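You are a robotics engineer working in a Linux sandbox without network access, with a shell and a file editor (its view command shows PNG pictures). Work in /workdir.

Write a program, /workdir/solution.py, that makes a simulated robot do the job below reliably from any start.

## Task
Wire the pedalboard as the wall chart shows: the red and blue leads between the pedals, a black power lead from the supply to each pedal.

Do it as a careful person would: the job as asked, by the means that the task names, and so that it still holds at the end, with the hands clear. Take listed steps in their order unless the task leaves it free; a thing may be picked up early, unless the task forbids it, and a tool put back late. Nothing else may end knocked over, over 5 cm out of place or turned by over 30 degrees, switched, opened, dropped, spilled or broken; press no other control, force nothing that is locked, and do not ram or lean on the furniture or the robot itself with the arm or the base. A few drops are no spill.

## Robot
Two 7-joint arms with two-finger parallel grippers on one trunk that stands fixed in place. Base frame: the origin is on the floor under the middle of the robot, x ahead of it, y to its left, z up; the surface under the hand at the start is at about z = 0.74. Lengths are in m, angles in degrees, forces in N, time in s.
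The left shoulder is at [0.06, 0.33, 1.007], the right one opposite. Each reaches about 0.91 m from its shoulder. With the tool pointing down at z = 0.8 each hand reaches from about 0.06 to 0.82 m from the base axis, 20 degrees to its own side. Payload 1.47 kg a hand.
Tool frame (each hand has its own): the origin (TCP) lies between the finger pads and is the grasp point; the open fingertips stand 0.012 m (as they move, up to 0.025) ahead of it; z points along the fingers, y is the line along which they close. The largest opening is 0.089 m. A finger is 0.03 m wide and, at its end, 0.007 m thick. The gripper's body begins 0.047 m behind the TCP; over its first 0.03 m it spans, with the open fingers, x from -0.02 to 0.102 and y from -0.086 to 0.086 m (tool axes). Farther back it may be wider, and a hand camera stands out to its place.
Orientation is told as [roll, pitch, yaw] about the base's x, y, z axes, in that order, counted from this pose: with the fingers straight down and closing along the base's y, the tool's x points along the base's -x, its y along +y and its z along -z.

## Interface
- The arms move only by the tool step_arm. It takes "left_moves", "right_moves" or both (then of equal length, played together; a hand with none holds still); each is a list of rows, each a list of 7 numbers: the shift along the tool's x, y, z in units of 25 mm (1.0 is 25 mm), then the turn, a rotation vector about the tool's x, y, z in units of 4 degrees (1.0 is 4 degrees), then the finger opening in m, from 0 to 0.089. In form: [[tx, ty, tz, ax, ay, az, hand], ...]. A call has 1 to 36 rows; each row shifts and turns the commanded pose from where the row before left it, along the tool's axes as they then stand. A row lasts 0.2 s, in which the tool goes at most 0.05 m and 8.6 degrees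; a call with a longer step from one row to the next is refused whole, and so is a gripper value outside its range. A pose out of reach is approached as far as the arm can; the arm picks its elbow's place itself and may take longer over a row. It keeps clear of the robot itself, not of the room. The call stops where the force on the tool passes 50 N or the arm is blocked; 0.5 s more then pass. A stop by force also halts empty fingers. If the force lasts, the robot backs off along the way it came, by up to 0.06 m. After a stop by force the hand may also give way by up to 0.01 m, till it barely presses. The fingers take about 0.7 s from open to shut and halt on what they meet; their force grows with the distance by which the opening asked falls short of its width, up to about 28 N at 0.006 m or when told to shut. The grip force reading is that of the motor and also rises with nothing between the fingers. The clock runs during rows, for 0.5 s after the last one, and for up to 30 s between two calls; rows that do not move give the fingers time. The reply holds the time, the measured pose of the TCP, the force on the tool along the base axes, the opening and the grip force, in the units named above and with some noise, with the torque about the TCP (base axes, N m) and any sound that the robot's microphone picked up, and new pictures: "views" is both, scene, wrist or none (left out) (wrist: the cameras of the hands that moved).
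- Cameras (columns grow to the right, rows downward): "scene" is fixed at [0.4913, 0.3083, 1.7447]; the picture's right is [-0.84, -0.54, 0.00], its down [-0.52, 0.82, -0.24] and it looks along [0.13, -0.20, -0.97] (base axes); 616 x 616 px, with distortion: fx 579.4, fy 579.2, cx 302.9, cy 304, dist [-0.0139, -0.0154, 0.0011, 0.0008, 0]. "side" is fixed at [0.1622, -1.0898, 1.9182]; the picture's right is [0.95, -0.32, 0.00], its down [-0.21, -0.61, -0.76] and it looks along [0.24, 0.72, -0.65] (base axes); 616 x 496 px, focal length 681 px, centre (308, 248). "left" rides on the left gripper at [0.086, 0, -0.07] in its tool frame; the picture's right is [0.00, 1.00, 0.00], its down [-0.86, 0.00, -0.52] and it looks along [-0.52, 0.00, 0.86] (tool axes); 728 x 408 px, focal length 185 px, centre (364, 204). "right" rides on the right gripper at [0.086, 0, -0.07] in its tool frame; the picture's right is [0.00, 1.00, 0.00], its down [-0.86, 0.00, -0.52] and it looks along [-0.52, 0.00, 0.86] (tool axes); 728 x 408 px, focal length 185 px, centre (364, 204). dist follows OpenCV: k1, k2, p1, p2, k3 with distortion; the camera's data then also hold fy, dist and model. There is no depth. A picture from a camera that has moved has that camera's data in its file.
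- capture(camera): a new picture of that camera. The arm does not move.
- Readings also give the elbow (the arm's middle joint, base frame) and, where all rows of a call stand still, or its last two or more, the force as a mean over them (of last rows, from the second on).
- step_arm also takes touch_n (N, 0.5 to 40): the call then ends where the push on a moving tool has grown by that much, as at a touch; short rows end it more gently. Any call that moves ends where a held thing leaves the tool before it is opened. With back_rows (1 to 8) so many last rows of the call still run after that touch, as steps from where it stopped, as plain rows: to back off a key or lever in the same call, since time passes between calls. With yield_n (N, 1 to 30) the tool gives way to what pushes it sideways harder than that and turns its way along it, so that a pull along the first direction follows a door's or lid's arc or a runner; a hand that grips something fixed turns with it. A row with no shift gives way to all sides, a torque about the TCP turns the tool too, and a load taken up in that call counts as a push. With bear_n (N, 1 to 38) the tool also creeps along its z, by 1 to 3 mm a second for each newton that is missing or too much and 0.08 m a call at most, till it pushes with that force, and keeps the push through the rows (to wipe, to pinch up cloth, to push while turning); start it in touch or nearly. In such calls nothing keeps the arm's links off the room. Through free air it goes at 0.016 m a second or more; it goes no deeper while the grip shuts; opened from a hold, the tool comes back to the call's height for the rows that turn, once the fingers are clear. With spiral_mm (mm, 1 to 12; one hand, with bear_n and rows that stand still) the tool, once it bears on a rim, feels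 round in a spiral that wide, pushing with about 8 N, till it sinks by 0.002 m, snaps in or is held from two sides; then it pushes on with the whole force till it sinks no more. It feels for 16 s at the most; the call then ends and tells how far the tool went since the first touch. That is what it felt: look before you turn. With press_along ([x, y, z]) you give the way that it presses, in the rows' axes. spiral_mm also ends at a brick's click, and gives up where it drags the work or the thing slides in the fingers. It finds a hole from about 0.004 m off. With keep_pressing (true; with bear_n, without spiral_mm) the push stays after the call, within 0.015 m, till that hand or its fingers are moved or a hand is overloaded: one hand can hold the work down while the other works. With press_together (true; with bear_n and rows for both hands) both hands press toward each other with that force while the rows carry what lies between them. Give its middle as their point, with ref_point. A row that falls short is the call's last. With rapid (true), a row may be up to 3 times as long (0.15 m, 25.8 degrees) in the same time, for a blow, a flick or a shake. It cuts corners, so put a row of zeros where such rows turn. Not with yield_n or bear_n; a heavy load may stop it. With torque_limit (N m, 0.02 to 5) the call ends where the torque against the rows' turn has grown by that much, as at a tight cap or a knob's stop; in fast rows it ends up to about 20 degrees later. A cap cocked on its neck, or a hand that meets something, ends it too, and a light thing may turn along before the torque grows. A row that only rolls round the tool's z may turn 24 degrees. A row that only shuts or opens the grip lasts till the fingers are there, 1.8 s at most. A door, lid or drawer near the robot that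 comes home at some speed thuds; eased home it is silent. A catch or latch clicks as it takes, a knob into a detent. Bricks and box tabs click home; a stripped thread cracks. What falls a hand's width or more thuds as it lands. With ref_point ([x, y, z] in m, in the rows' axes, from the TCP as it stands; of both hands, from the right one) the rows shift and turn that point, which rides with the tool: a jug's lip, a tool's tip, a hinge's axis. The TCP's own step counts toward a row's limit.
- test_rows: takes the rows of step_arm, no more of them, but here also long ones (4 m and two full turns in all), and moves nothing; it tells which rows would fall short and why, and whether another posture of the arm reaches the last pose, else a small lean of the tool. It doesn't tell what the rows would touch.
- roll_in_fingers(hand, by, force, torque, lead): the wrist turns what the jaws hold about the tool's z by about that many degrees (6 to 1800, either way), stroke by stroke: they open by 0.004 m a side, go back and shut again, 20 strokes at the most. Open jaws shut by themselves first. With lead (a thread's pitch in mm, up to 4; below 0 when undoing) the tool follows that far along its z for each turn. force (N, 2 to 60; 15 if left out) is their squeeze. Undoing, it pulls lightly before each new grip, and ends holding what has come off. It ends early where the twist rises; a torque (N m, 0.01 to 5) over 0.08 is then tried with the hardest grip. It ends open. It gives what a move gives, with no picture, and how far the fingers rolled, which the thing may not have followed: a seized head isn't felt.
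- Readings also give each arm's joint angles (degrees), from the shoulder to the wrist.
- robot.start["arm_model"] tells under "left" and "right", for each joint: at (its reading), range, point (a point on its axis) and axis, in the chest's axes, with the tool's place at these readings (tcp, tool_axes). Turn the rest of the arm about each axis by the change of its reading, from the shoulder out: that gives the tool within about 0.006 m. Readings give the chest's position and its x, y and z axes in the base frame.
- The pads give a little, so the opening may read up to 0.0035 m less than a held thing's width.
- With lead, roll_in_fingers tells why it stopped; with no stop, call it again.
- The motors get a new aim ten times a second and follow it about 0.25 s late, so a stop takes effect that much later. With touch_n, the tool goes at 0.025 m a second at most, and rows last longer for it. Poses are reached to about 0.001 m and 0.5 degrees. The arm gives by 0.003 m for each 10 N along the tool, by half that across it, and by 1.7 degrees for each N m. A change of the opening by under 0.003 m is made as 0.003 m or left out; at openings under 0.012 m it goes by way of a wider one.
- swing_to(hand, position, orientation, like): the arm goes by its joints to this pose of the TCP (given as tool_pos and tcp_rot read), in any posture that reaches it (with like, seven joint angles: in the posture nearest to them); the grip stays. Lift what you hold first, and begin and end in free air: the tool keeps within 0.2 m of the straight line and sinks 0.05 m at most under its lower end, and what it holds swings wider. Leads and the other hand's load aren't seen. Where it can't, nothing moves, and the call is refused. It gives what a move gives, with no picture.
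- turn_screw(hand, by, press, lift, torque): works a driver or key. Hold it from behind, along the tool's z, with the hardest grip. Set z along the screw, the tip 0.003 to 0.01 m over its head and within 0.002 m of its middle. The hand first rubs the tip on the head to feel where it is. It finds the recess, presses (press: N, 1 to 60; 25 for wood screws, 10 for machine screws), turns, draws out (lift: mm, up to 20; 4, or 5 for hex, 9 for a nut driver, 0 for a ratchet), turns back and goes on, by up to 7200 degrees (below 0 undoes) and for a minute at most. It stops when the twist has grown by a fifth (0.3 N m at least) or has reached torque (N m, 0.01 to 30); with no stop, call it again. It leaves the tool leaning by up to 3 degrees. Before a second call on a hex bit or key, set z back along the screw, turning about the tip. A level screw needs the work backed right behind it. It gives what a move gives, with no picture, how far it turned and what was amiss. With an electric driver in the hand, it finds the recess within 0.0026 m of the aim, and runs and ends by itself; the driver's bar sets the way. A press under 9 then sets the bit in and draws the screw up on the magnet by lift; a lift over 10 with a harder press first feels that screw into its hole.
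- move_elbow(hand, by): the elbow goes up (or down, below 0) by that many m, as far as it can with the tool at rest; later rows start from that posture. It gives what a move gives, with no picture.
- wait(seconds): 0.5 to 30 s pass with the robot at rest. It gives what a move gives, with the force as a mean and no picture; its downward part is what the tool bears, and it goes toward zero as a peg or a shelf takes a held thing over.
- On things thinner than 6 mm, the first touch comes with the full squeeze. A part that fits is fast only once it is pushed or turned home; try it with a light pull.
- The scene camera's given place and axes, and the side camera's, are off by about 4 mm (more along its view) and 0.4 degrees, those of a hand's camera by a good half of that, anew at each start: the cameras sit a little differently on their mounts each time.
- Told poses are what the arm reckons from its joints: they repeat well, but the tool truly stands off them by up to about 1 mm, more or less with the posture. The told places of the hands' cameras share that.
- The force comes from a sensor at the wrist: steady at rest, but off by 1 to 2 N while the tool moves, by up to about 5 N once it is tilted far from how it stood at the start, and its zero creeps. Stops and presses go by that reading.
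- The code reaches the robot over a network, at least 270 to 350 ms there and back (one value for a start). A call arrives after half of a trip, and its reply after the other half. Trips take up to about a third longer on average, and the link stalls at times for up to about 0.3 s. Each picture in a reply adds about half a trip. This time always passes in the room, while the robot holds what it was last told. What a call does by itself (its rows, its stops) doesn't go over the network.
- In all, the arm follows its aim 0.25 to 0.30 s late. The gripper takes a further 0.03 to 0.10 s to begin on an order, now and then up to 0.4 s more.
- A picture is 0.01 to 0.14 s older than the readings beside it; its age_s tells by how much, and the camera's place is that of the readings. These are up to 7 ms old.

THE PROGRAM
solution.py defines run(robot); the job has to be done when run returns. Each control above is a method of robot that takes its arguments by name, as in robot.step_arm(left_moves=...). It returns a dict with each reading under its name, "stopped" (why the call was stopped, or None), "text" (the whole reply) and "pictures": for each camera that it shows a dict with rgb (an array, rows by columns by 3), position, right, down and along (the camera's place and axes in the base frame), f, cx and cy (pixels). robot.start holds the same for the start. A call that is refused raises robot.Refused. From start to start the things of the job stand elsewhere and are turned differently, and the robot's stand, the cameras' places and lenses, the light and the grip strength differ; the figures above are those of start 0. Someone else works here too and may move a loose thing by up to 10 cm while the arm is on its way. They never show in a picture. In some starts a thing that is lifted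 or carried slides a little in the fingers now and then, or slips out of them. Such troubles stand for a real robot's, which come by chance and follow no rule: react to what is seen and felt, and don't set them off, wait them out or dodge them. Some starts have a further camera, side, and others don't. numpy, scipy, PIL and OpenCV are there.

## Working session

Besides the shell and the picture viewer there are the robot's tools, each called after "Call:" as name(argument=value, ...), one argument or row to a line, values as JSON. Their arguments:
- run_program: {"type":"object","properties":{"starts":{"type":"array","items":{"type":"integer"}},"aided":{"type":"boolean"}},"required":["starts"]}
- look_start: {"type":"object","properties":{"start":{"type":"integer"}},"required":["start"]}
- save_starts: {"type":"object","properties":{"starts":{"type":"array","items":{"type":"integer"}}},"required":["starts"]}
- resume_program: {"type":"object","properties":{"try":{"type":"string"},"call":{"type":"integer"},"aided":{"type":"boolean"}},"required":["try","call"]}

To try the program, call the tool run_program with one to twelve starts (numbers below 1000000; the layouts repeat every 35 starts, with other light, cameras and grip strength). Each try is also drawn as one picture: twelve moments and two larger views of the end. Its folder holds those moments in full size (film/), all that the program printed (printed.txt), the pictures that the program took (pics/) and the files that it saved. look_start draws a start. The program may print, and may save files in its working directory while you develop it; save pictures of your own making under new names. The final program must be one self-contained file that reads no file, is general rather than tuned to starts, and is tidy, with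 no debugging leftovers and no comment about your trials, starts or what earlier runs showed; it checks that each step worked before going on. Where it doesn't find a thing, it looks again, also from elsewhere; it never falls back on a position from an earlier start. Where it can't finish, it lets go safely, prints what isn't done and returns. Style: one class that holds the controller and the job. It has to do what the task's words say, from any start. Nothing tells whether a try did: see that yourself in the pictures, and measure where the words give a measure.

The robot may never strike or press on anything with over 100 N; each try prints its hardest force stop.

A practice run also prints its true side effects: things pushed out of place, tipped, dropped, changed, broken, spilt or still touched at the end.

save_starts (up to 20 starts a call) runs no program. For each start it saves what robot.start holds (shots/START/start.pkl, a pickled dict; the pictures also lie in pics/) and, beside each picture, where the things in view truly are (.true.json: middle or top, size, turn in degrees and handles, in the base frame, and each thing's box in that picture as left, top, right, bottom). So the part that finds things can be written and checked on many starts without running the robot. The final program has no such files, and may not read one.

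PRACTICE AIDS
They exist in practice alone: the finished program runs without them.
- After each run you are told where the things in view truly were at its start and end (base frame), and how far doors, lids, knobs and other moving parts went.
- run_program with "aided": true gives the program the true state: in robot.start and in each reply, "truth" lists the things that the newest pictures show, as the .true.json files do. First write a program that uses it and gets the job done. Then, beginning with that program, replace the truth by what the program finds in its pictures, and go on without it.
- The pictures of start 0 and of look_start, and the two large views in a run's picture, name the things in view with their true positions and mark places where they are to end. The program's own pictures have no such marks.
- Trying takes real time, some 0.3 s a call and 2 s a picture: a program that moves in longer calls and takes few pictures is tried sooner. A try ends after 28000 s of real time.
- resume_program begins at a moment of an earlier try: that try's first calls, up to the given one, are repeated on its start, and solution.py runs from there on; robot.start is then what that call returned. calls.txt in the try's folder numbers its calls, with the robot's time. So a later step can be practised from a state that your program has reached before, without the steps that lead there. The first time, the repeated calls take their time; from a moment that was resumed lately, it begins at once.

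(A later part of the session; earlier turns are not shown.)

```bash
cd /workdir && ls && wc -l src/* && cat mk.py && cat src/a_head.py src/a_init.py
```

```text
__pycache__
ba0.py
base.py
boards.pkl
boards2.pkl
cases12.pkl
coarse.py
ev.py
fits8.pkl
job.py
kin.py
lg.py
mk.py
ov.py
pics
plugs.py
runs
shots
solution.py
src
src_v1
start0
sv.py
t1.py
t10.py
t11.py
t12.py
t13.py
t14.py
t15.py
t16.py
t17.py
t18.py
t2.py
t3.py
t4.py
t5.py
t6.py
t7.py
t8.py
t9.py
tools.py
tr.py
view
vis.py
  115 src/a_head.py
   14 src/a_init.py
  338 src/b_see.py
   70 src/c_move.py
  372 src/d_job.py
   22 src/dev0.py
   32 src/dev1.py
   23 src/exp1.py
   29 src/exp2.py
 1015 total
import sys,glob
parts=['a_head','a_init','b_see','c_move','d_job']+sys.argv[2:]
import os
open(sys.argv[1],'w').write(''.join(open(f'/workdir/src/{p}.py').read() for p in parts if os.path.exists(f'/workdir/src/{p}.py')))
"""Wires the pedalboard: two patch leads between the pedals, a power lead to each pedal."""
import collections
import itertools
import math

import cv2
import numpy as np
from scipy.ndimage import map_coordinates
from scipy.optimize import least_squares
from scipy.spatial.transform import Rotation

# A pose is [x, y, z, roll, pitch, yaw] in m and degrees. A hand's own axes are x ahead (away
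# from its camera), y left, z up; a plug's x points to its tip; the board's x points from the
# sockets to its back, with the origin on the table under its middle.
TABLE = 0.74
TOOL = np.diag([-1.0, 1.0, -1.0])
SIDE = {"left": 1, "right": -1}
SHOULDER = np.array([0.06, 0.33])
REACH = 0.7
WALL = 0.485
FINGERTIP = 0.025
FINGER_FLANK = ((0.0, 0.007), (0.012, 0.01), (0.025, 0.013), (0.046, 0.018), (0.054, 0.025),
                (0.061, 0.032), (0.075, 0.04))   # height over the tip, thickness there
CAMERA_HOUSING = (0.102, 0.04, 0.072)            # ahead, to each side, over the fingertips
STIFFNESS = 2500.0
AJAR, WIDE = 0.024, 0.089

# Where each hand waits, with joint angles that keep the elbow in from the wall on the left.
HOME = {"left": (np.array([0.58, 0.31, 0.98, 0, 0, 180]), [67, 28, -77, 102, 28, 73, -18]),
        "right": (np.array([0.62, -0.38, 0.98, 0, 0, -180]), [-25, 19, 24, 92, -8, 70, 0])}

# The board: each unit's box, and a mix of red, green and blue in which the unit stands out.
FACE = -0.060
UNITS = {
    "tuner": (np.array([[FACE, 0.1280, 0.0242], [0.054, 0.2285, 0.062]]), (-0.3, 0.0, 1.0)),
    "compressor": (np.array([[FACE, 0.010, 0.0242], [0.054, 0.110, 0.062]]), (-1.0, 1.0, 0.0)),
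    "overdrive": (np.array([[FACE, -0.1082, 0.0242], [0.054, -0.008, 0.062]]), (1.0, -1.3, 0.0)),
    "supply": (np.array([[FACE, -0.236, 0.0242], [0.054, -0.1285, 0.062]]), (-1.0, 0.0, 0.3)),
}
BOARD_SOLIDS = np.array([
    [[-0.061, -0.250, 0.0], [0.063, 0.247, 0.025]],    # base
    [[FACE, -0.237, 0.02], [0.055, 0.229, 0.063]],     # units
    [[-0.040, -0.108, 0.06], [0.050, 0.229, 0.078]],   # knobs and switches
])
SOCKET_HEIGHT = 0.042

# The wall chart, one lead a line in working order. A socket has its y on the board, the colour
# of its lead and the hand that plugs it.
Socket = collections.namedtuple("Socket", "name y colour hand")
WIRING = (
    (Socket("tuner OUT", 0.1453, "red", "left"), Socket("compressor IN", 0.0931, "red", "left")),
    (Socket("compressor OUT", 0.0269, "blue", "left"), Socket("overdrive IN", -0.025, "blue", "left")),
    (Socket("supply 3", -0.2164, "black", "right"), Socket("tuner 9V", 0.1785, "black", "left")),
    (Socket("supply 2", -0.182, "black", "right"), Socket("compressor 9V", 0.06, "black", "left")),
    (Socket("supply 1", -0.1477, "black", "right"), Socket("overdrive 9V", -0.058, "black", "left")),
)

# Plugs: the body's radius and half length, the pin's length, the plugs' distance on a straight lead.
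PATCH = dict(radius=0.007, half=0.015, pin=0.030, span=0.196)
POWER = dict(radius=0.006, half=0.013, pin=0.009, span=0.511)
PLUGS = {"red": PATCH, "blue": PATCH, "black": POWER}
CABLE = 0.48
CELL = 0.0015
TRIES = 6

# How a hand holds a plug: turned by 0 or 180 degrees from it, its TCP at offset in the plug's axes.
Hold = collections.namedtuple("Hold", "hand colour turn offset")


def axes_of(pose):
    return Rotation.from_euler("xyz", pose[3:], degrees=True).as_matrix()


def place(pose, points):
    """Points given in a pose's own axes, in the base frame."""
    return np.asarray(points) @ axes_of(pose).T + pose[:3]


def local(pose, points):
    """Points of the base frame, in a pose's own axes."""
    return (np.asarray(points) - pose[:3]) @ axes_of(pose)


def wrap(angle, middle=0.0):
    return (angle - middle + 180.0) % 360.0 - 180.0 + middle


def unit(vectors):
    return vectors / np.maximum(np.linalg.norm(vectors, axis=-1, keepdims=True), 1e-12)


def grid(*values):
    return np.array(list(itertools.product(*values)), float)


def sample(image, pixels):
    return map_coordinates(image, [pixels[..., 1], pixels[..., 0]], order=1)


def warp(image, pixels):
    pixels = pixels.astype(np.float32)
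    return cv2.remap(image, pixels[..., 0], pixels[..., 1], cv2.INTER_LINEAR)


def ramp(values, low, high):
    return np.clip((values - low) / (high - low), 0.0, 1.0)


def shifted(pose, ahead=0.0, left=0.0, up=0.0):
    """The pose moved along its own axes."""
    return np.r_[place(pose, [ahead, left, up]), pose[3:]]


class Setback(Exception):
    """A step did not work; the job goes on from a new look at the table."""
class PedalboardJob:
    def __init__(self, robot):
        self.robot = robot
        self.now = robot.start
        self.aim = {hand: self.pose(hand) for hand in SIDE}
        self.opening = dict.fromkeys(SIDE, WIDE)
        self.mounts = {hand: np.zeros(6) for hand in SIDE}
        self.board = None
        self.seated = set()
        self.other_end = None    # where the second plug of the black lead in work should lie
        self.hold = None
        self.way_back = []       # the poses that the held plug has been carried through
        self.tries = 0           # made so far at the socket in work
```

```bash
cd /workdir && cat src/b_see.py
```

```text
    # ------------------------------------------------------------------ pictures

    sharp = 4

    def views_of(self, reply):
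        """The reply's pictures, each with a mask of what the camera's own hand leaves free."""
        views = []
        for name, picture in reply["pictures"].items():
            free = np.ones(picture["rgb"].shape[:2], np.float32)
            if name in SIDE:
                gap = 810 * reply[name + "_grip_width"]
                hand = np.array([(0, 204), (0, 131), (1.1 * gap - 5, 131), (0.9 * gap - 5, 66),
                                 (gap - 5, 16), (gap + 20, 16), (gap + 62, 81),
                                 (0.6 * gap + 175, 141), (270, 204)])
                for side in (1, -1):
                    corners = hand * [side, 1] + [picture["cx"], picture["cy"]]
                    cv2.fillPoly(free, [corners.astype(np.int32)], 0)
            views.append(dict(
                name=name, rgb=picture["rgb"].astype(np.float32), free=free, mixes={},
                eye=np.array(picture["position"], float), f=picture["f"],
                axes=np.array([picture["right"], picture["down"], picture["along"]], float),
                centre=np.array([picture["cx"], picture["cy"]]) - 0.5))
        return views

    def project(self, view, points, mount=None):
        """Pixels of points, with the camera's mounting error; far off for points behind it."""
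        mount = self.mounts.get(view["name"], np.zeros(6)) if mount is None else mount
        axes = Rotation.from_rotvec(mount[3:]).as_matrix() @ view["axes"]
        ray = (points - view["eye"] - mount[:3] @ view["axes"]) @ axes.T
        return ray[..., :2] / np.maximum(ray[..., 2:], 1e-3) * view["f"] + view["centre"]

    def measure_edges(self, view, pose, outline, reach):
        """Finds a model's outline in a picture, within reach (m) of where the pose puts it.

        Gives the points in view, the edge's pixel and normal at each, and a weight."""
        found = [(np.zeros((0, 3)), np.zeros((0, 2)), np.zeros((0, 2)), np.zeros(0))]
        for mix, points, along, outward in outline(local(pose, view["eye"])):
            depth = (place(pose, points) - view["eye"]) @ view["axes"][2]
            if not (depth > 0.04).any():
                continue
            if mix not in view["mixes"]:
                view["mixes"][mix] = cv2.GaussianBlur(view["rgb"] @ np.float32(mix), (0, 0), 0.7)
            pixels, ahead, outside = (self.project(view, place(pose, points + 0.001 * step))
                                      for step in (0, along, outward))
            tangent = unit(ahead - pixels)
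            normal = tangent[:, ::-1] * [1, -1]
            normal *= np.sign(((outside - pixels) * normal).sum(1, keepdims=True))
            span = max(2.5, reach * view["f"] / np.median(depth[depth > 0.04]))
            steps = np.arange(-span - 1, span + 1.01, 0.5)
            lines = pixels[:, None] + steps[:, None] * normal[:, None]
            profile = sum(sample(view["mixes"][mix], lines + k * tangent[:, None])
                          for k in (-1.2, 0, 1.2)) / 3
            fall, steps = profile[:, :-4] - profile[:, 4:], steps[2:-2]
            best = np.argmax(fall * np.exp(-0.5 * (steps / span) ** 2), 1).clip(1, len(steps) - 2)
            before, peak, after = (fall[np.arange(len(best)), best + k] for k in (-1, 0, 1))
            shift = steps[best] + 0.25 * (before - after) / np.minimum(
                before - 2 * peak + after, -1e-6)
            is_edge = (peak >= before) & (peak >= after) & (peak > 4)
            weight = is_edge * peak / (abs(peak) + 12)
            seen = (depth > 0.04) & (sample(view["free"], lines).min(1) > 0.99)
            edge = pixels + (is_edge * shift)[:, None] * normal
            found.append((points[seen], edge[seen], normal[seen], weight[seen]))
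        return [np.concatenate(part) for part in zip(*found)]

    def align(self, views, pose, outline, spread, reaches, calibrate=False):
        """Fits a model's pose to its edges; spread is how far each coordinate may be off.

        With calibrate, the hand cameras' mounting errors are fitted too. Gives the pose, the
        number of outline points that agree, and their share of those in view."""
        hands = list(SIDE) if calibrate else []
        scale = np.r_[spread, np.tile([0.0025, 0.0025, 0.003, 0.004, 0.004, 0.004], len(hands))]
        start = np.r_[pose, np.zeros(6 * len(hands))]

        def unpack(state):
            values = start + scale * state
            return values[:6], dict(zip(hands, values[6:].reshape(-1, 6)))

        def misses(state):
            fitted, mounts = unpack(state)
            return np.concatenate([
                ((self.project(view, place(fitted, points), mounts.get(view["name"])) - edge)
                 * normal).sum(1) for view, (points, edge, normal, _) in zip(views, edges)])

        state = np.zeros(len(scale))
        for reach in reaches:
            fitted, mounts = unpack(state)
            self.mounts.update(mounts)
            edges = [self.measure_edges(view, fitted, outline, reach) for view in views]
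            weight, miss = np.concatenate([e[3] for e in edges]), misses(state)
            slope = np.stack([(misses(state + 1e-4 * step) - miss) / 1e-4
                              for step in np.eye(len(state))], 1)
            change = np.zeros(len(state))
            for _ in range(8):
                trust = weight / (1 + ((miss + slope @ change) / max(0.5, 150 * reach)) ** 2)
                change = -np.linalg.solve(slope.T @ (trust[:, None] * slope) + np.eye(len(state)),
                                          slope.T @ (trust * miss) + state)
            state += change
        fitted, mounts = unpack(state)
        self.mounts.update(mounts)
        agree = int(((abs(misses(state)) < 0.9) & (weight > 0)).sum())
        return fitted, agree, agree / max(len(weight), 1)

    # ------------------------------------------------------------------ seeing the board

    @staticmethod
    def board_outline(eye, names=tuple(UNITS)):
        """Points on the units' silhouettes as seen from eye, with directions along and out."""
        outline = []
        for name in names:
            box, mix = UNITS[name]
            facing = np.array([eye < box[0], eye > box[1]])
            points, along = [], []
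            for a, i, j in itertools.product(range(3), (0, 1), (0, 1)):
                b, c = (a + 1) % 3, (a + 2) % 3
                if facing[i, b] != facing[j, c]:
                    count = int((box[1, a] - box[0, a]) / 0.007)
                    edge = np.linspace(box[0], box[1], count + 2)[1:-1]
                    edge[:, b], edge[:, c] = box[i, b], box[j, c]
                    points += list(edge)
                    along += [np.eye(3)[a]] * count
            points, along = np.array(points), np.array(along)
            shown = np.ones(len(points), bool)
            for other in set(UNITS) - {name}:
                cuts = (UNITS[other][0][:, None] + [[[-0.002]], [[0.002]]] - points) / (eye - points)
                enter, leave = cuts.min(0).max(1), cuts.max(0).min(1)
                shown &= (enter > leave) | (leave < 0)
            outward = unit(np.cross(along, points - eye))
            outward *= np.sign(((points - box.mean(0)) * outward).sum(1, keepdims=True))
            outline.append((mix, points[shown], along[shown], outward[shown]))
        return outline

    def search_board(self, views):
        """The board's rough pose, from the green and the orange pedal side by side."""
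        hues = []
        for view in views:
            logs = np.log(cv2.GaussianBlur(view["rgb"], (0, 0), 1.0) + 6)
            redness = logs[..., 0] - logs[..., 1]
            for name, hue in (("compressor", ramp(-redness, 0.15, 0.4)),
                              ("overdrive", ramp(redness, 0.5, 0.8))):
                hues.append((view, name, cv2.GaussianBlur((hue - 0.3) * view["free"], (0, 0), 1.0)))
        pose = np.array([0.65, 0.1, TABLE, 0, 0, 0])
        for fine, spans, steps in ((False, (0.3, 0.39, 42), (0.015, 0.015, 6)),
                                   (True, (0.045, 0.021, 21), (0.003, 0.003, 1.2))):
            xs, ys, yaws = (middle + np.arange(-span, span + 1e-6, step)
                            for middle, span, step in zip(pose[[0, 1, 5]], spans, steps))
            places = grid(xs, ys, [TABLE])
            score = np.zeros((len(yaws), len(places)))
            for view, name, hue in hues:
                if fine:
                    _, rim, _, outward = self.board_outline(local(pose, view["eye"]), [name])[0]
                    points = np.r_[(rim - 0.004 * outward)[::2], (rim + 0.004 * outward)[::2]]
                    signs = np.repeat([1, -1], len(points) // 2)
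                else:
                    low, high = UNITS[name][0]
                    points = low + grid((0.03, 0.25, 0.5, 0.9), (0.1, 0.5, 0.9), [1]) * (high - low)
                    signs = np.ones(len(points))
                for row, yaw in zip(score, yaws):
                    turned = place(np.array([0, 0, 0, 0, 0, yaw]), points)
                    row += warp(hue, self.project(view, places[:, None] + turned)) @ signs
            turn, spot = np.unravel_index(score.argmax(), score.shape)
            pose = np.r_[places[spot], 0, 0, yaws[turn]]
        return pose

    def fit_board(self, views, calibrate=False):
        """Updates the board's pose from these views; tells whether the board was found."""
        for search in (False, True):
            guess = self.search_board(views) if search else self.board
            pose, agree, share = self.align(
                views, guess, self.board_outline, (0.05, 0.05, 0, 0, 0, 10),
                (0.008, 0.005, 0.004, 0.003, 0.002, 0.002), calibrate)
            self.fit_quality = agree, share
            if agree >= 20 and share >= 0.3:
                self.board = pose
                return True
        return False

    # ------------------------------------------------------------------ seeing plugs

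    def colour_maps(self, views, low, high, height=0.007):
        """How red, blue and black each cell between two corners looks, at a height over the table.

        The board is left out, and so are the plugs in it that stand over that height."""
        xs, ys = np.arange(low[0], high[0], CELL), np.arange(low[1], high[1], CELL)
        cells = np.stack(np.meshgrid(xs, ys, [TABLE + height], indexing="ij"), -1)[:, :, 0]
        disc = cv2.getStructuringElement(cv2.MORPH_ELLIPSE, (19, 19))
        sums, total = np.zeros((3, len(xs), len(ys))), 0.0
        for view in views:
            free = view["free"].copy()
            for near, far in self.solids() if height < SOCKET_HEIGHT else BOARD_SOLIDS:
                corners = place(self.board, grid((near[0], far[0]), np.linspace(near[1], far[1], 12),
                                                 (near[2], far[2])))
                corners = corners[(corners - view["eye"]) @ view["axes"][2] > 0.015]
                if len(corners) > 2:
                    hull = cv2.convexHull(self.project(view, corners).astype(np.int32))
                    cv2.fillConvexPoly(free, hull, 0)
            pixels = self.project(view, cells)
            weight = (warp(free, pixels) > 0.99) * ramp(unit(view["eye"] - cells)[..., 2], 0.3, 1.0) ** self.sharp
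            if weight.max() < 0.01:
                continue
            top = warp(cv2.GaussianBlur(view["rgb"], (0, 0), 0.5), pixels) + 2
            tints = top[weight > 0.2 * weight.max()]
            r, g, b = np.moveaxis(top / np.median(tints / tints[:, 1:2], 0), -1, 0)
            light = cv2.morphologyEx(cv2.GaussianBlur(g, (0, 0), 1.0), cv2.MORPH_CLOSE, disc)
            yellow = cv2.GaussianBlur(ramp((g - b) / (g + 0.1 * light), 0.3, 0.45), (0, 0), 2.0)
            cloth = cv2.morphologyEx(np.float32(yellow > 0.6), cv2.MORPH_CLOSE, disc)
            red, blue = ramp((r - g) / light, 0.15, 0.7), ramp((b - r) / light, 0.3, 0.8)
            black = ramp(1 - r / light, 0.2, 0.75) * (1 - blue)
            sums += weight * np.array([red, blue, black]) * (1 - cv2.dilate(cloth, np.ones((7, 7))))
            total += weight
        maps = np.float32(sums / np.maximum(total, 1e-4))
        return dict(zip(PLUGS, maps), corner=np.array(low[:2]))

    def solids(self):
        """Boxes, in the board's axes, round the board and the plugs that sit in it."""
        boxes = list(BOARD_SOLIDS)
        for socket in self.seated:
            plug = PLUGS[socket.colour]
            size = np.array([plug["half"] + 0.005, plug["radius"], plug["radius"]])
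            middle = np.array([FACE - size[0], socket.y, SOCKET_HEIGHT])
            boxes.append([middle - size, middle + size])
        return np.array(boxes)

    @staticmethod
    def read_map(maps, colour, points):
        return warp(maps[colour], ((points[..., :2] - maps["corner"]) / CELL)[..., ::-1])

    def plug_scores(self, maps, colour, spots, heading):
        """How well the map shows a plug's body, with a cable behind it, at each spot."""
        radius, half = PLUGS[colour]["radius"], PLUGS[colour]["half"]
        across = np.arange(-0.006, 0.0061, CELL)

        def read(along, aside):
            turned = place(np.array([0, 0, 0, 0, 0, heading]), grid(along, aside, [0]))
            return self.read_map(maps, colour, spots[:, None] + turned).reshape(len(spots), len(along), -1)

        body, tail = np.linspace(0.002 - half, half - 0.002, 6), half + np.array([0.012, 0.019, 0.026, 0.033])
        parts = ((1.0, body, radius - 0.002), (-0.6, body, radius + 0.0045),
                 (-0.4, (half + 0.004, half + 0.007), 0.0045), (-0.25, (-half - 0.012, -half - 0.02), 0.0065))
        behind, ahead = (read(sign * tail, across).max(2).mean(1) for sign in (-1, 1))
        return (sum(share * read(along, (-aside, aside)).mean((1, 2)) for share, along, aside in parts)
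                + 0.6 * np.minimum(behind - 0.7, 0) - 0.2 * ahead)

    def find_plugs(self, maps, colour):
        """Poses of the plugs of one colour that lie on the table, each with a score, best first."""
        radius, half = PLUGS[colour]["radius"], PLUGS[colour]["half"]
        solid = cv2.GaussianBlur(maps[colour], (0, 0), 0.003 / CELL)
        spots = np.argwhere(solid > 0.5)[:20000] * CELL + maps["corner"]
        if not len(spots):
            return []
        spots = np.c_[spots, np.full(len(spots), TABLE + radius)]
        headings = np.arange(0, 360, 6.0)
        scores = np.array([self.plug_scores(maps, colour, spots, heading) for heading in headings])
        best, plugs = scores.max(0), []
        while best.max() > 0.2 and len(plugs) < 10:
            spot = best.argmax()
            plugs.append((np.r_[spots[spot], 0, 0, headings[scores[:, spot].argmax()]], best[spot]))
            apart = local(plugs[-1][0], spots)
            best[np.hypot(apart[:, 0] / (2.2 * half), apart[:, 1] / (1.6 * radius)) < 1] = 0
        return plugs

    def trace(self, maps, plug):
        """Follows a black cable from its plug for one lead's length, straight on at crossings.

        Gives the point reached and the share of the way along which a cable was seen."""
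        stride, bends = 0.005, grid(np.arange(-24, 25, 3), np.arange(-15, 16, 1.5))
        angles = np.radians(bends[:, :1] + bends[:, 1:] * np.arange(7))
        arcs = stride * np.cumsum(np.exp(1j * angles), 1)
        effort = 0.0004 * bends[:, 0] ** 2 + 0.003 * bends[:, 1] ** 2
        heading = -np.exp(1j * np.radians(plug[5]))
        here, seen = complex(*plug[:2]) + 0.02 * heading, []
        for _ in range(round((CABLE + 0.01) / stride)):
            ahead = here + heading * arcs
            dark = ramp(self.read_map(maps, "black", np.stack([ahead.real, ahead.imag], -1)), 0.1, 0.6)
            best = np.argmax(dark.mean(1) - effort)
            here, heading = ahead[best, 0], heading * arcs[best, 0] / stride
            seen.append(dark[best, 0] > 0.4)
        return np.array([here.real, here.imag]), np.mean(seen)

    def fit_power_plug(self, views, pose, spread):
        """Fits the plug's body, a cylinder, to its edges."""
        radius, half = POWER["radius"], POWER["half"]

        def outline(eye):
            axis, toward = np.array([1.0, 0, 0]), unit(eye * [0, 1, 1])
            side = np.cross(axis, toward)
            probes = [(x * axis + sign * radius * side, axis, sign * side)
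                      for x in np.linspace(0.003 - half, half - 0.003, 10) for sign in (1, -1)]
            rim = -toward if eye[0] > half else toward
            for turn in np.radians((45, 55, 65, 115, 125, 135)):
                spoke = math.cos(turn) * side + math.sin(turn) * rim
                probes.append((half * axis + radius * spoke, np.cross(axis, spoke), axis))
            return [((-1.0, 0.0, 0.0), *map(np.array, zip(*probes)))]

        return self.align(views, pose, outline, spread, (0.004, 0.003, 0.002, 0.002))

    def fit_patch_plug(self, views, start, colour, spread):
        """Fits the plug's body, a cylinder, to the area of its colour, which has soft edges."""
        radius, half = PATCH["radius"], PATCH["half"]
        ring = np.radians(np.arange(0, 360, 15))
        fan = np.r_[ring, np.radians(np.r_[84:97:2, 264:277:2])]

        def outside(view, pose, pixels, ends=((half, radius), (-half, radius))):
            """How many pixels these lie outside the hull of two circles round the plug's axis."""
            rims = np.array([self.project(view, place(pose, np.c_[0 * ring + x, r * np.cos(ring),
                                                                  r * np.sin(ring)])) for x, r in ends])
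            axis = rims[0].mean(0) - rims[1].mean(0)
            angles = math.atan2(axis[1], axis[0]) + fan
            normals = np.array([np.cos(angles), np.sin(angles)])
            return (pixels @ normals - (rims @ normals).max((0, 1))).max(1)

        def misses(state):
            pose = start + state[:6] * spread
            return np.concatenate([state] + [
                (0.5 - 0.5 * np.tanh((outside(view, pose, pixels) - state[6]) / 1.4) - cover) / 0.3
                for view, pixels, cover in areas])

        state = np.zeros(7)
        for refined in (False, True):
            pose, areas = start + state[:6] * spread, []
            for view in views:
                pixels = grid(range(-40, 41), range(-40, 41)) + self.project(view, pose[:3]).round()
                beyond = outside(view, pose, pixels)
                used = (beyond < 6) & (sample(view["free"], pixels) > 0.99)
                if refined:
                    end = np.sign(local(pose, view["eye"])[0])
                    stub = (end * half, 0.00425 - 0.00075 * end), (end * (half + 0.012), 0.0035)
                    used &= outside(view, pose, pixels, stub) > 0.5
                pixels, beyond = pixels[used], beyond[used]
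                if not ((beyond > 3).any() and (beyond < -2).any()):
                    raise Setback(f"the {colour} plug is hidden")
                r, g, b = (sample(view["rgb"][..., k], pixels) for k in range(3))
                own, other = (r, g) if colour == "red" else (b, r)
                tint = (own - np.median((own / (other + 1))[beyond > 3]) * other) / (r + g + b + 30)
                ground, body = np.median(tint[beyond > 3]), np.median(tint[beyond < -2])
                areas.append((view, pixels, ramp(tint, ground, max(body, ground + 0.02))))
            state = least_squares(misses, state, loss="soft_l1", max_nfev=30).x
        return start + state[:6] * spread
```

```bash
cd /workdir && cat src/c_move.py src/d_job.py src/dev1.py
```

```text
    # ------------------------------------------------------------------ moving

    def pose(self, hand):
        """The hand's pose, its yaw counted on with the last joint so that turns stay in range."""
        pose = np.r_[self.now[hand + "_tool_pos"], self.now[hand + "_tcp_rot"]]
        pose[5] = wrap(pose[5], SIDE[hand] * (self.now[hand + "_joint angles"][6] + 175))
        return pose

    def force(self, hand):
        return np.array(self.now[hand + "_wrist_force"], float)

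    def rows(self, hand, waypoints, step, turn):
        rows, here = [], self.aim[hand]
        for goal in waypoints:
            way = goal - here
            count = math.ceil(max(np.linalg.norm(way[:3]) / step, np.linalg.norm(way[3:]) / turn, 1))
            for there in np.linspace(here, goal, count + 1)[1:]:
                axes = axes_of(here) @ TOOL
                spin = Rotation.from_matrix(axes.T @ axes_of(there) @ TOOL).as_rotvec()
                row = [*((there - here)[:3] @ axes / 0.025), *(np.degrees(spin) / 4), self.opening[hand]]
                rows.append([float(value) for value in row])
                here = there
        return rows

    def move(self, paths, step=0.04, turn=7.5, free=True, views="none", **options):
        """Takes each hand through its waypoints. A free move has to arrive."""
        moves = {hand: self.rows(hand, path, step, turn) for hand, path in paths.items()}
        count = max(map(len, moves.values()))
        for hand, rows in moves.items():
            rows += [[0.0] * 6 + [self.opening[hand]]] * (count - len(rows))
        for first in range(0, count, 36):
            self.now = self.robot.step_arm(
                **{hand + "_moves": rows[first:first + 36] for hand, rows in moves.items()},
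                views=views if first + 36 >= count else "none", **options)
            if self.now["stopped"]:
                break
        late = []
        for hand, path in paths.items():
            short = path[-1] - self.pose(hand)
            if self.now["stopped"] or np.linalg.norm(short[:3]) > 0.008 or np.linalg.norm(short[3:]) > 4:
                self.aim[hand] = self.pose(hand)
                late.append(hand)
            else:
                self.aim[hand] = path[-1] - (0.3 * short if free else 0)
        if free and late:
            raise Setback(f"the {' and '.join(late)} hand did not arrive ({self.now['stopped']})")

    def grip(self, hand, opening):
        self.opening[hand] = opening
        self.now = self.robot.step_arm(**{hand + "_moves": [[0.0] * 6 + [opening]]})
        return self.now[hand + "_grip_width"]

    def look(self, paths):
        self.move(paths, views="wrist")
        return self.views_of(self.now)

    def before_board(self, distance, y, height, pitch=0.0, yaw=0.0):
        """A pose that far in front of the sockets, at that y on the board and height over the table."""
        return np.r_[place(self.board, [FACE - distance, y, height]), 0, pitch, yaw]

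    def restore_postures(self):
        """Swings each arm that is out of its home posture into it."""
        for hand, (pose, angles) in HOME.items():
            if abs(np.subtract(self.now[hand + "_joint angles"], angles)).max() > 10:
                self.now = self.robot.swing_to(hand=hand, position=pose[:3].tolist(),
                                               orientation=pose[3:].tolist(), like=angles)
                self.aim[hand] = self.pose(hand) if self.now["stopped"] else pose
                if self.now["stopped"]:
                    raise Setback(f"the {hand} arm was stopped ({self.now['stopped']})")

    # ------------------------------------------------------------------ looking round

    def lookouts(self, distance, shift, height=0.213, pitch=5, yaws=(180, -180)):
        """Poses from which the two hands' cameras see the board and the table before it."""
        left = min(0.17, 0.35 - self.board[1])
        return {"left": [self.before_board(distance, shift + left, height, pitch, yaws[0])],
                "right": [self.before_board(distance, shift - 0.2, height, pitch, yaws[1])]}

    def get_ready(self):
        """Finds the board, and the hand cameras' mounting errors from two opposite views of it."""
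        self.board = self.search_board(self.views_of(self.now))
        paths = {}
        for hand, side in SIDE.items():
            yaw = self.aim[hand][5]
            paths[hand] = [np.array([0.46, 0.2 * side, 1.02, 0, 0, yaw + 45 * np.sign(180 * side - yaw)])]
        self.move(paths)
        self.restore_postures()
        for distance, shift in ((0.05, -0.03), (0.1, -0.08), (0.02, 0.0)):
            views = self.look(self.lookouts(distance, shift, 0.17, 20))
            views += self.look(self.lookouts(distance + 0.035, shift, 0.185, 15, (40, -10)))
            if self.fit_board(views, calibrate=True):
                return
        raise Setback("the board was not found")

    def survey(self):
        """Updates the board's pose; gives the pictures, which differ in place from try to try."""
        self.move({hand: [pose] for hand, (pose, _) in HOME.items()})
        self.restore_postures()
        self.opening = dict.fromkeys(SIDE, WIDE)
        back, shift = ((0, 0), (0.03, -0.04), (-0.02, -0.02))[self.tries % 3]
        views = self.look(self.lookouts(0.1 + back, shift))
        views += self.look(self.lookouts(0.19, shift - 0.08))
        if not self.fit_board(views):
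            raise Setback("the board was not found")
        return views

    # ------------------------------------------------------------------ choosing a plug

    def choose_patch_plugs(self, maps, socket, partner):
        plugs = [plug for plug in self.find_plugs(maps, socket.colour) if plug[1] > 0.3]
        if partner in self.seated:
            anchor = self.before_board(0.015, partner.y, 0)
            return [plug for plug, _ in plugs if math.dist(plug[:2], anchor[:2]) < 0.23][:1]
        plugs = [plug for plug, score in plugs[:2] if score > 0.6 * plugs[0][1]]
        return sorted(plugs, key=lambda plug: abs(local(self.board, plug[:3])[1] - socket.y + 0.05))

    def choose_power_plugs(self, maps, socket, partner):
        found = self.find_plugs(maps, "black")
        if not found:
            return []
        plugs = np.array([plug for plug, _ in found])
        ends, cables = map(np.array, zip(*(self.trace(maps, plug) for plug in plugs)))
        merit = np.array([score for _, score in found]) + cables
        leads_to = ramp(np.linalg.norm(ends[:, None] - plugs[:, :2], axis=2), 0.05, 0.02)
        leads_to *= 1 - np.eye(len(plugs))
        if partner in self.seated:
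            anchor = self.before_board(0.02, partner.y, 0)[:2]
            merit += ramp(np.linalg.norm(ends - anchor, axis=1), 0.15, 0.05)
            merit -= 0.5 * ((leads_to + leads_to.T) * (merit > 1.3)).max(1)
            merit -= 3 * (np.linalg.norm(plugs[:, :2] - anchor, axis=1) > POWER["span"] + 0.03)
            if self.other_end is not None:
                merit += 0.7 * ramp(np.linalg.norm(plugs[:, :2] - self.other_end, axis=1), 0.05, 0.015)
            self.note("merits", *["(%d %d) %.2f" % (*(1e3 * p[:2]), m) for p, m in zip(plugs, merit)])
            return [plugs[merit.argmax()]]
        pairs = np.minimum(merit[:, None] + merit + 0.7 * (leads_to + leads_to.T), 4.0)
        pairs += plugs[:, :1] + plugs[:, 0]
        apart = np.linalg.norm(plugs[:, None, :2] - plugs[:, :2], axis=2)
        pairs -= 3 * ((apart < 0.05) | (apart > POWER["span"] + 0.03))
        pair = np.unravel_index(pairs.argmax(), pairs.shape)
        first, second = sorted(plugs[list(pair)], key=lambda plug: -SIDE[socket.hand] * plug[1])
        self.other_end = second[:2]
        return [first]

    # ------------------------------------------------------------------ planning a grip and a way

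    @staticmethod
    def hand_at(hold, plug):
        """The pose of the hand when the plug that it holds has this pose."""
        lean = -plug[3:5] if hold.turn else plug[3:5]
        return np.r_[place(plug, hold.offset), lean, wrap(plug[5] + hold.turn, 180 * SIDE[hold.hand])]

    @staticmethod
    def in_range(hand, pose):
        """Whether the hand reaches a pose, with its last joint in range and its camera off the wall."""
        ahead, outward = pose[:2] * [1, SIDE[hand]] - SHOULDER
        joint = SIDE[hand] * pose[5] - math.degrees(math.atan2(outward, ahead))
        return (math.hypot(ahead, outward) < REACH and 35 < joint < (345 if hand == "left" else 322)
                and pose[1] + np.interp(pose[5], (185, 235), (0.06, 0.11)) < WALL)

    def clear_roll(self, hold, plug):
        """The least roll round the plug with which the hand stays off the board, if any."""
        ahead, aside, over = CAMERA_HOUSING
        hull = [(x, side * (AJAR / 2 + thick), height) for side in (1, -1)
                for x in (-0.015, 0, 0.015) for height, thick in FINGER_FLANK]
        hull = np.r_[hull, grid((-ahead, -ahead / 2), (-aside, aside), [over])] - [0, 0, FINGERTIP]
        boxes = self.solids()
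        for roll in (0, 4, -4, 8, -8, 12, -12):
            hand = self.hand_at(hold, np.r_[plug[:3], roll, plug[4:]])
            points = local(self.board, place(hand, hull))[:, None]
            if np.maximum(boxes[:, 0] - points, points - boxes[:, 1]).max(2).min() > 0.003:
                return roll
        return None

    def on_bend(self, anchor, bend, height):
        """The pose of a patch lead's free plug when the cable bends by that angle from its socket."""
        reach = 0.2 * np.exp(1j * np.radians(bend) * np.linspace(-0.3, 1.2, 40).clip(0, 1)).mean()
        return self.before_board(reach.real, anchor.y - reach.imag, height, 0, self.board[5] + 180 + bend)

    def way_for(self, plug, socket, partner, direct):
        """Poses that take a plug, without straining its lead, toward the socket if direct, else
        to a spot on the table from which it can be taken there."""
        radius = PLUGS[socket.colour]["radius"]
        x, y, _ = local(self.board, plug[:3])
        way = [shifted(plug, up=0.02), np.r_[place(plug, [-0.02, 0, 0.07]), 0, 0, plug[5]]]
        if socket.colour != "black" and partner in self.seated:
            bend = wrap(plug[5] - self.board[5] - 180, 60 * np.sign(partner.y - y))
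            goal = 120 if direct else 55
            bends = np.linspace(bend, goal, math.ceil(abs(goal - bend) / 40) + 1)[1:]
            way += [self.on_bend(partner, angle, 0.07) for angle in bends]
            return way if direct else way + [self.on_bend(partner, goal, radius)]
        if not direct:
            y += np.clip(plug[1], *((0.05, 0.3) if socket.hand == "left" else (-0.14, -0.04))) - plug[1]
            distance, heading = np.clip(FACE - x, 0.15, 0.22), 90 if wrap(plug[5]) > 0 else -90
            return way + [self.before_board(distance, y, height, 0, heading) for height in (0.07, radius)]
        if socket.colour != "black":
            return way + [self.before_board(0.125, socket.y - 0.09, 0.21, 0, 55)]
        if partner not in self.seated and self.other_end[1] > 0.365:
            return way + [way[-1] - [0, self.other_end[1] - 0.34, 0, 0, 0, 0]]
        return way

    def plan(self, plugs, socket, partner):
        """Chooses a plug and a hold, and tells whether the plug can go straight to the socket.

        For that the hand's camera has to be on the side of the tip, where it is over the board."""
        offset = (-0.0045, 0, FINGERTIP - PLUGS[socket.colour]["radius"] + 0.0015)
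        hands = sorted(SIDE, key=lambda hand: hand != socket.hand)
        choices = [(socket.hand, 180, True)] + [(hand, turn, False) for hand in hands for turn in (0, 180)]
        for (hand, turn, direct), plug in itertools.product(choices, plugs):
            hold, way = Hold(hand, socket.colour, turn, offset), self.way_for(plug, socket, partner, direct)
            if (all(self.in_range(hand, self.hand_at(hold, pose)) for pose in [plug] + way)
                    and self.clear_roll(hold, plug) is not None):
                return plug, hold, direct
        raise Setback(f"no loose {socket.colour} plug is in sight and in reach")

    # ------------------------------------------------------------------ picking up and carrying

    def measure_plug(self, plug, hold):
        """Looks at the plug from close by: from its side for its tilt, and along it."""
        hand, colour = hold.hand, hold.colour
        self.opening[hand] = AJAR
        above = np.r_[self.hand_at(hold, plug)[:2], TABLE + 0.1, 0, 0, self.hand_at(hold, plug)[5]]
        asides = [above + [0, 0, 0, 0, 0, turn] for turn in (-90, 90)]
        asides = sorted((pose for pose in asides if self.in_range(hand, pose)),
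                        key=lambda pose: abs(abs(pose[5]) - 170))
        paths, views = {idle: [HOME[idle][0]] for idle in SIDE if idle != hand}, []
        for pose in asides[:1] + [above]:
            views += [view for view in self.look({hand: [pose], **paths}) if view["name"] == hand]
            paths = {}
        maps = self.colour_maps(views, plug[:2] - 0.09, plug[:2] + 0.09)
        for seen, score in self.find_plugs(maps, colour):
            ahead, left, _ = local(plug, seen[:3])
            if score > 0.35 and abs(ahead) < 0.025 and abs(left) < 0.012 and abs(wrap(seen[5] - plug[5])) < 30:
                break
        else:
            raise Setback(f"the {colour} plug is no longer there")
        if colour == "black":
            flat, _, share = self.fit_power_plug(views, seen, (0.005, 0.005, 0, 0, 0, 10))
            fitted, _, agreed = self.fit_power_plug(views, flat, (0.005, 0.005, 0.004, 0, 8, 10))
            self.note("fits", flat, share, fitted, agreed)
            if max(share, agreed) < 0.4:
                raise Setback("the black plug's outline is unclear")
            if agreed < 0.6 or (fitted[2] < flat[2] + 0.002 and abs(fitted[4]) < 2.5):
                return flat
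        else:
            fitted = self.fit_patch_plug(views, seen, colour, (0.005, 0.005, 0.004, 0, 10, 10))
            self.note("fits", seen, fitted)
        if fitted[2] < seen[2] + 0.001 and abs(fitted[4]) < 4:
            fitted[[2, 4]] = seen[2], 0
        fitted[2] = max(fitted[2], seen[2] + PLUGS[colour]["half"] * abs(math.sin(math.radians(fitted[4]))))
        return fitted

    def pick_up(self, plug, hold):
        """Grips the plug's body with the fingertips just off the table, or over a cable beside it."""
        hand, colour = hold.hand, hold.colour
        plug[3] = self.clear_roll(hold, plug) or 0
        lean = (AJAR / 2 + 0.007) * abs(math.sin(math.radians(plug[3])))
        goal = shifted(self.hand_at(hold, plug), up=max(lean - 0.0007, 0))
        self.move({hand: [shifted(goal, up=0.05)]}, step=0.025)
        self.move({hand: [goal]}, step=0.003, free=False, touch_n=4)
        self.note("landed", goal, self.pose(hand) - goal)
        if local(goal, self.pose(hand)[:3])[2] > 0.0035:
            raise Setback(f"the fingers landed on something beside the {colour} plug")
        for second in (False, True):
            if second:
                self.grip(hand, AJAR)
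                self.move({hand: [shifted(goal, up=0.003)]})
            width = self.grip(hand, 0.0)
            self.note("grasp", plug, width)
            if -0.0015 < width - 2 * PLUGS[colour]["radius"] < 0.001:
                self.hold = hold._replace(offset=local(plug, self.pose(hand)[:3]) * [1, 0, 1])
                self.way_back = [plug]
                return
        raise Setback(f"the grip on the {colour} plug is {1000 * width:.1f} mm wide")

    def carry(self, poses, **options):
        """Takes the held plug through these poses, and checks that it is still there."""
        hand, colour = self.hold.hand, self.hold.colour
        try:
            self.move({hand: [self.hand_at(self.hold, pose) for pose in poses]}, **options)
        finally:
            if self.now[hand + "_grip_width"] < 2 * PLUGS[colour]["radius"] - 0.003:
                self.way_back = []
                raise Setback(f"the {colour} plug slipped out of the fingers")

    def let_go(self, hand):
        """Lays a plug that is still held down at the end of its way back, and lifts the open hand."""
        way, self.way_back = self.way_back[::-1], []
        try:
            if way[1:]:
                self.carry(way[:-1], step=0.02, free=False)
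            if way:
                self.carry(way[-1:], step=0.003, free=False, touch_n=4)
        finally:
            if self.opening[hand] == 0:
                self.grip(hand, 0.021)
            rise = TABLE + 0.13 - self.aim[hand][2]
            if rise > 0:
                self.move({hand: [shifted(self.aim[hand], up=rise)]}, step=0.02, free=False)

    # ------------------------------------------------------------------ plugging in

    def at_socket(self, socket, depth, height=SOCKET_HEIGHT):
        """A plug's pose with its tip that deep in the socket, rolled toward a far shoulder."""
        plug, side = PLUGS[socket.colour], SIDE[socket.hand]
        pose = self.before_board(plug["half"] + plug["pin"] - depth, socket.y, height, 0, self.board[5])
        x, y = self.before_board(0.02, socket.y, 0)[:2]
        pose[3] = -side * np.clip(500 * (math.dist((x, side * y), SHOULDER) - 0.67), 0, 20)
        return pose

    def bring_over(self, socket, way):
        """Carries the plug to a spot over and before its socket, and checks the board from there."""
        self.way_back += way
        for _ in range(3):
            ready = self.at_socket(socket, -0.015, 0.09)
            self.carry(way + [ready], step=0.03, views="wrist")
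            if not self.fit_board(self.views_of(self.now)):
                break
            self.note("refit", self.board, self.at_socket(socket, -0.015, 0.09) - ready, self.fit_quality)
            if math.dist(ready[:3], self.at_socket(socket, -0.015, 0.09)[:3]) < 0.015:
                self.way_back.append(ready)
                return
            way = []
        raise Setback("the board was not found")

    def feel(self, socket, idle):
        """The tip's depth going by the hand's pose, and the force on the hand in the socket's axes."""
        mouth = self.at_socket(socket, 0)
        depth = local(mouth, self.pose(socket.hand)[:3])[0] - self.hold.offset[0]
        force = (self.force(socket.hand) - idle) @ axes_of(mouth)
        self.note("feel %.1f" % (1e3 * depth), force.round(1), self.now[socket.hand + "_ft_torque"],
                  (1e3 * local(mouth, self.pose(socket.hand)[:3]) - 1e3 * self.hold.offset)[1:].round(1),
                  self.now.get("heard"), (self.now["stopped"] or "")[28:70])
        return depth, force

    def push(self, socket, depth, force=np.zeros(3), **options):
        """Aims the tip at that depth, and gives way sideways to the force."""
        mouth, aim = self.at_socket(socket, 0), self.aim[socket.hand]
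        spot = local(mouth, aim[:3]) + force / (1.5 * STIFFNESS)
        spot[0] = depth + self.hold.offset[0]
        self.move({socket.hand: [np.r_[place(mouth, spot), aim[3:]]]}, step=0.003, free=False, **options)

    def snapped(self):
        return "snap" in (self.now.get("heard") or "")

    def find_mouth(self, socket, idle):
        """Brings the tip into the socket, feeling round for it where it meets the rim."""
        hand, pin = socket.hand, PLUGS[socket.colour]["pin"]
        self.push(socket, pin - 0.002, touch_n=5)
        depth, _ = self.feel(socket, idle)
        if depth < 0.005 and not self.snapped():
            self.now = self.robot.step_arm(**{hand + "_moves": [[0.0] * 7] * 3}, bear_n=6, spiral_mm=6,
                                           press_along=[1, 0, 0])
            self.aim[hand] = self.pose(hand)
            if self.feel(socket, idle)[0] < min(depth + 0.0015, 0.003) and not self.snapped():
                raise Setback(f"the plug did not find {socket.name}")

    def press_home(self, socket, idle):
        """Pushes in small steps till the plug snaps home. Where it binds, the fingers let it settle."""
        hand, pin = socket.hand, PLUGS[socket.colour]["pin"]
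        for first in (True, False, False):
            if not first:
                self.grip(hand, 2 * PLUGS[socket.colour]["radius"] + 0.004)
                self.grip(hand, 0.0)
                self.note("regrip")
            depth, force = self.feel(socket, idle)
            if depth < pin - 0.014:
                self.push(socket, pin - 0.008, force, touch_n=7)
                depth, force = self.feel(socket, idle)
            aimed = depth + 0.002
            while not self.snapped() and aimed < pin + 0.008 and -force[0] < (11.5 if pin > 0.02 else 20):
                aimed += 0.003
                self.push(socket, aimed, force)
                depth, force = self.feel(socket, idle)
            home = self.snapped()
            self.push(socket, max(aimed, depth) + min(force[0], 0) / STIFFNESS, force)
            if home or self.snapped():
                return True
        return False

    def insert(self, socket):
        self.carry([self.at_socket(socket, -0.012), self.at_socket(socket, -0.006)], step=0.015)
        self.way_back.append(self.at_socket(socket, -0.015))
        idle = self.force(socket.hand)
        self.feel(socket, idle)
        self.find_mouth(socket, idle)
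        if not (self.snapped() or self.press_home(socket, idle)):
            self.push(socket, -0.01, touch_n=5)
            if not self.now["stopped"]:
                raise Setback(f"the plug did not go into {socket.name}")
            print("no snap at", socket.name)
        self.seated.add(socket)
        self.way_back = []

    # ------------------------------------------------------------------ the job

    def connect(self, socket, partner):
        """One try at plugging one end of a lead into a socket; partner is the other end's socket."""
        maps = self.colour_maps(self.survey(), (self.board[0] - 0.45, -0.5), (self.board[0] + 0.05, 0.56))
        choose = self.choose_power_plugs if socket.colour == "black" else self.choose_patch_plugs
        plugs = choose(maps, socket, partner)
        self.note("chosen", *plugs)
        plug, hold, direct = self.plan(plugs, socket, partner)
        self.note("plan", plug, hold.hand, hold.turn, direct)
        try:
            plug = self.measure_plug(plug, hold)
            self.pick_up(plug, hold)
            way = self.way_for(plug, socket, partner, direct)
            if socket.colour == "black" and partner not in self.seated:
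                self.other_end = self.other_end - [0, max(way[1][1] - way[-1][1] - 0.015, 0)]
            elif socket.colour == "black" and not direct:
                self.other_end = way[-1][:2]
            if direct:
                self.bring_over(socket, way)
                self.insert(socket)
            else:
                self.way_back = way[:-3:-1]
                self.carry(way[:-1], step=0.03)
        finally:
            self.let_go(hold.hand)

    def work(self):
        self.get_ready()
        for lead in WIRING:
            for socket, partner in (lead, lead[::-1]):
                self.tries = 0
                while socket not in self.seated and self.tries < 4:
                    self.note("socket", socket.name)
                    try:
                        self.connect(socket, partner)
                    except (Setback, self.robot.Refused) as setback:
                        print(f"{socket.name}: {str(setback)[:110]}")
                        self.note("SETBACK", str(setback)[:110])
                    self.tries += 1
                if socket not in self.seated:
                    break
            else:
                continue
            break
        self.tries = 0
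        self.survey()
        print("seated", len(self.seated), self.now["time_s"])

    def note(self, *what):
        def short(v):
            if isinstance(v, np.ndarray) and len(v) == 6:
                return "[" + " ".join("%.1f" % x for x in v * [1e3, 1e3, 1e3, 1, 1, 1]) + "]"
            return "%.4f" % v if isinstance(v, float) else str(v)
        with open("notes.txt", "a") as f:
            f.write("%d t=%.0f " % (self.robot.count, self.now["time_s"]) + " ".join(map(short, what)) + "\n")


class Logged:
    def __init__(self, robot):
        self.inner, self.start, self.Refused, self.count = robot, robot.start, robot.Refused, 0
        self.write("start", {}, robot.start)

    def write(self, name, args, reply):
        import json
        entry = {k: v for k, v in reply.items() if k != "pictures"}
        entry.update(call=name, n=self.count, args=args, pics=list(reply.get("pictures", {})))
        with open("log.jsonl", "a") as f:
            f.write(json.dumps(entry, default=lambda v: np.asarray(v).tolist()) + "\n")

    def __getattr__(self, name):
        def call(**args):
            reply = getattr(self.inner, name)(**args)
            self.count += 1
            self.write(name, args, reply)
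            return reply
        return call


def run(robot):
    PedalboardJob(Logged(robot)).work()
```

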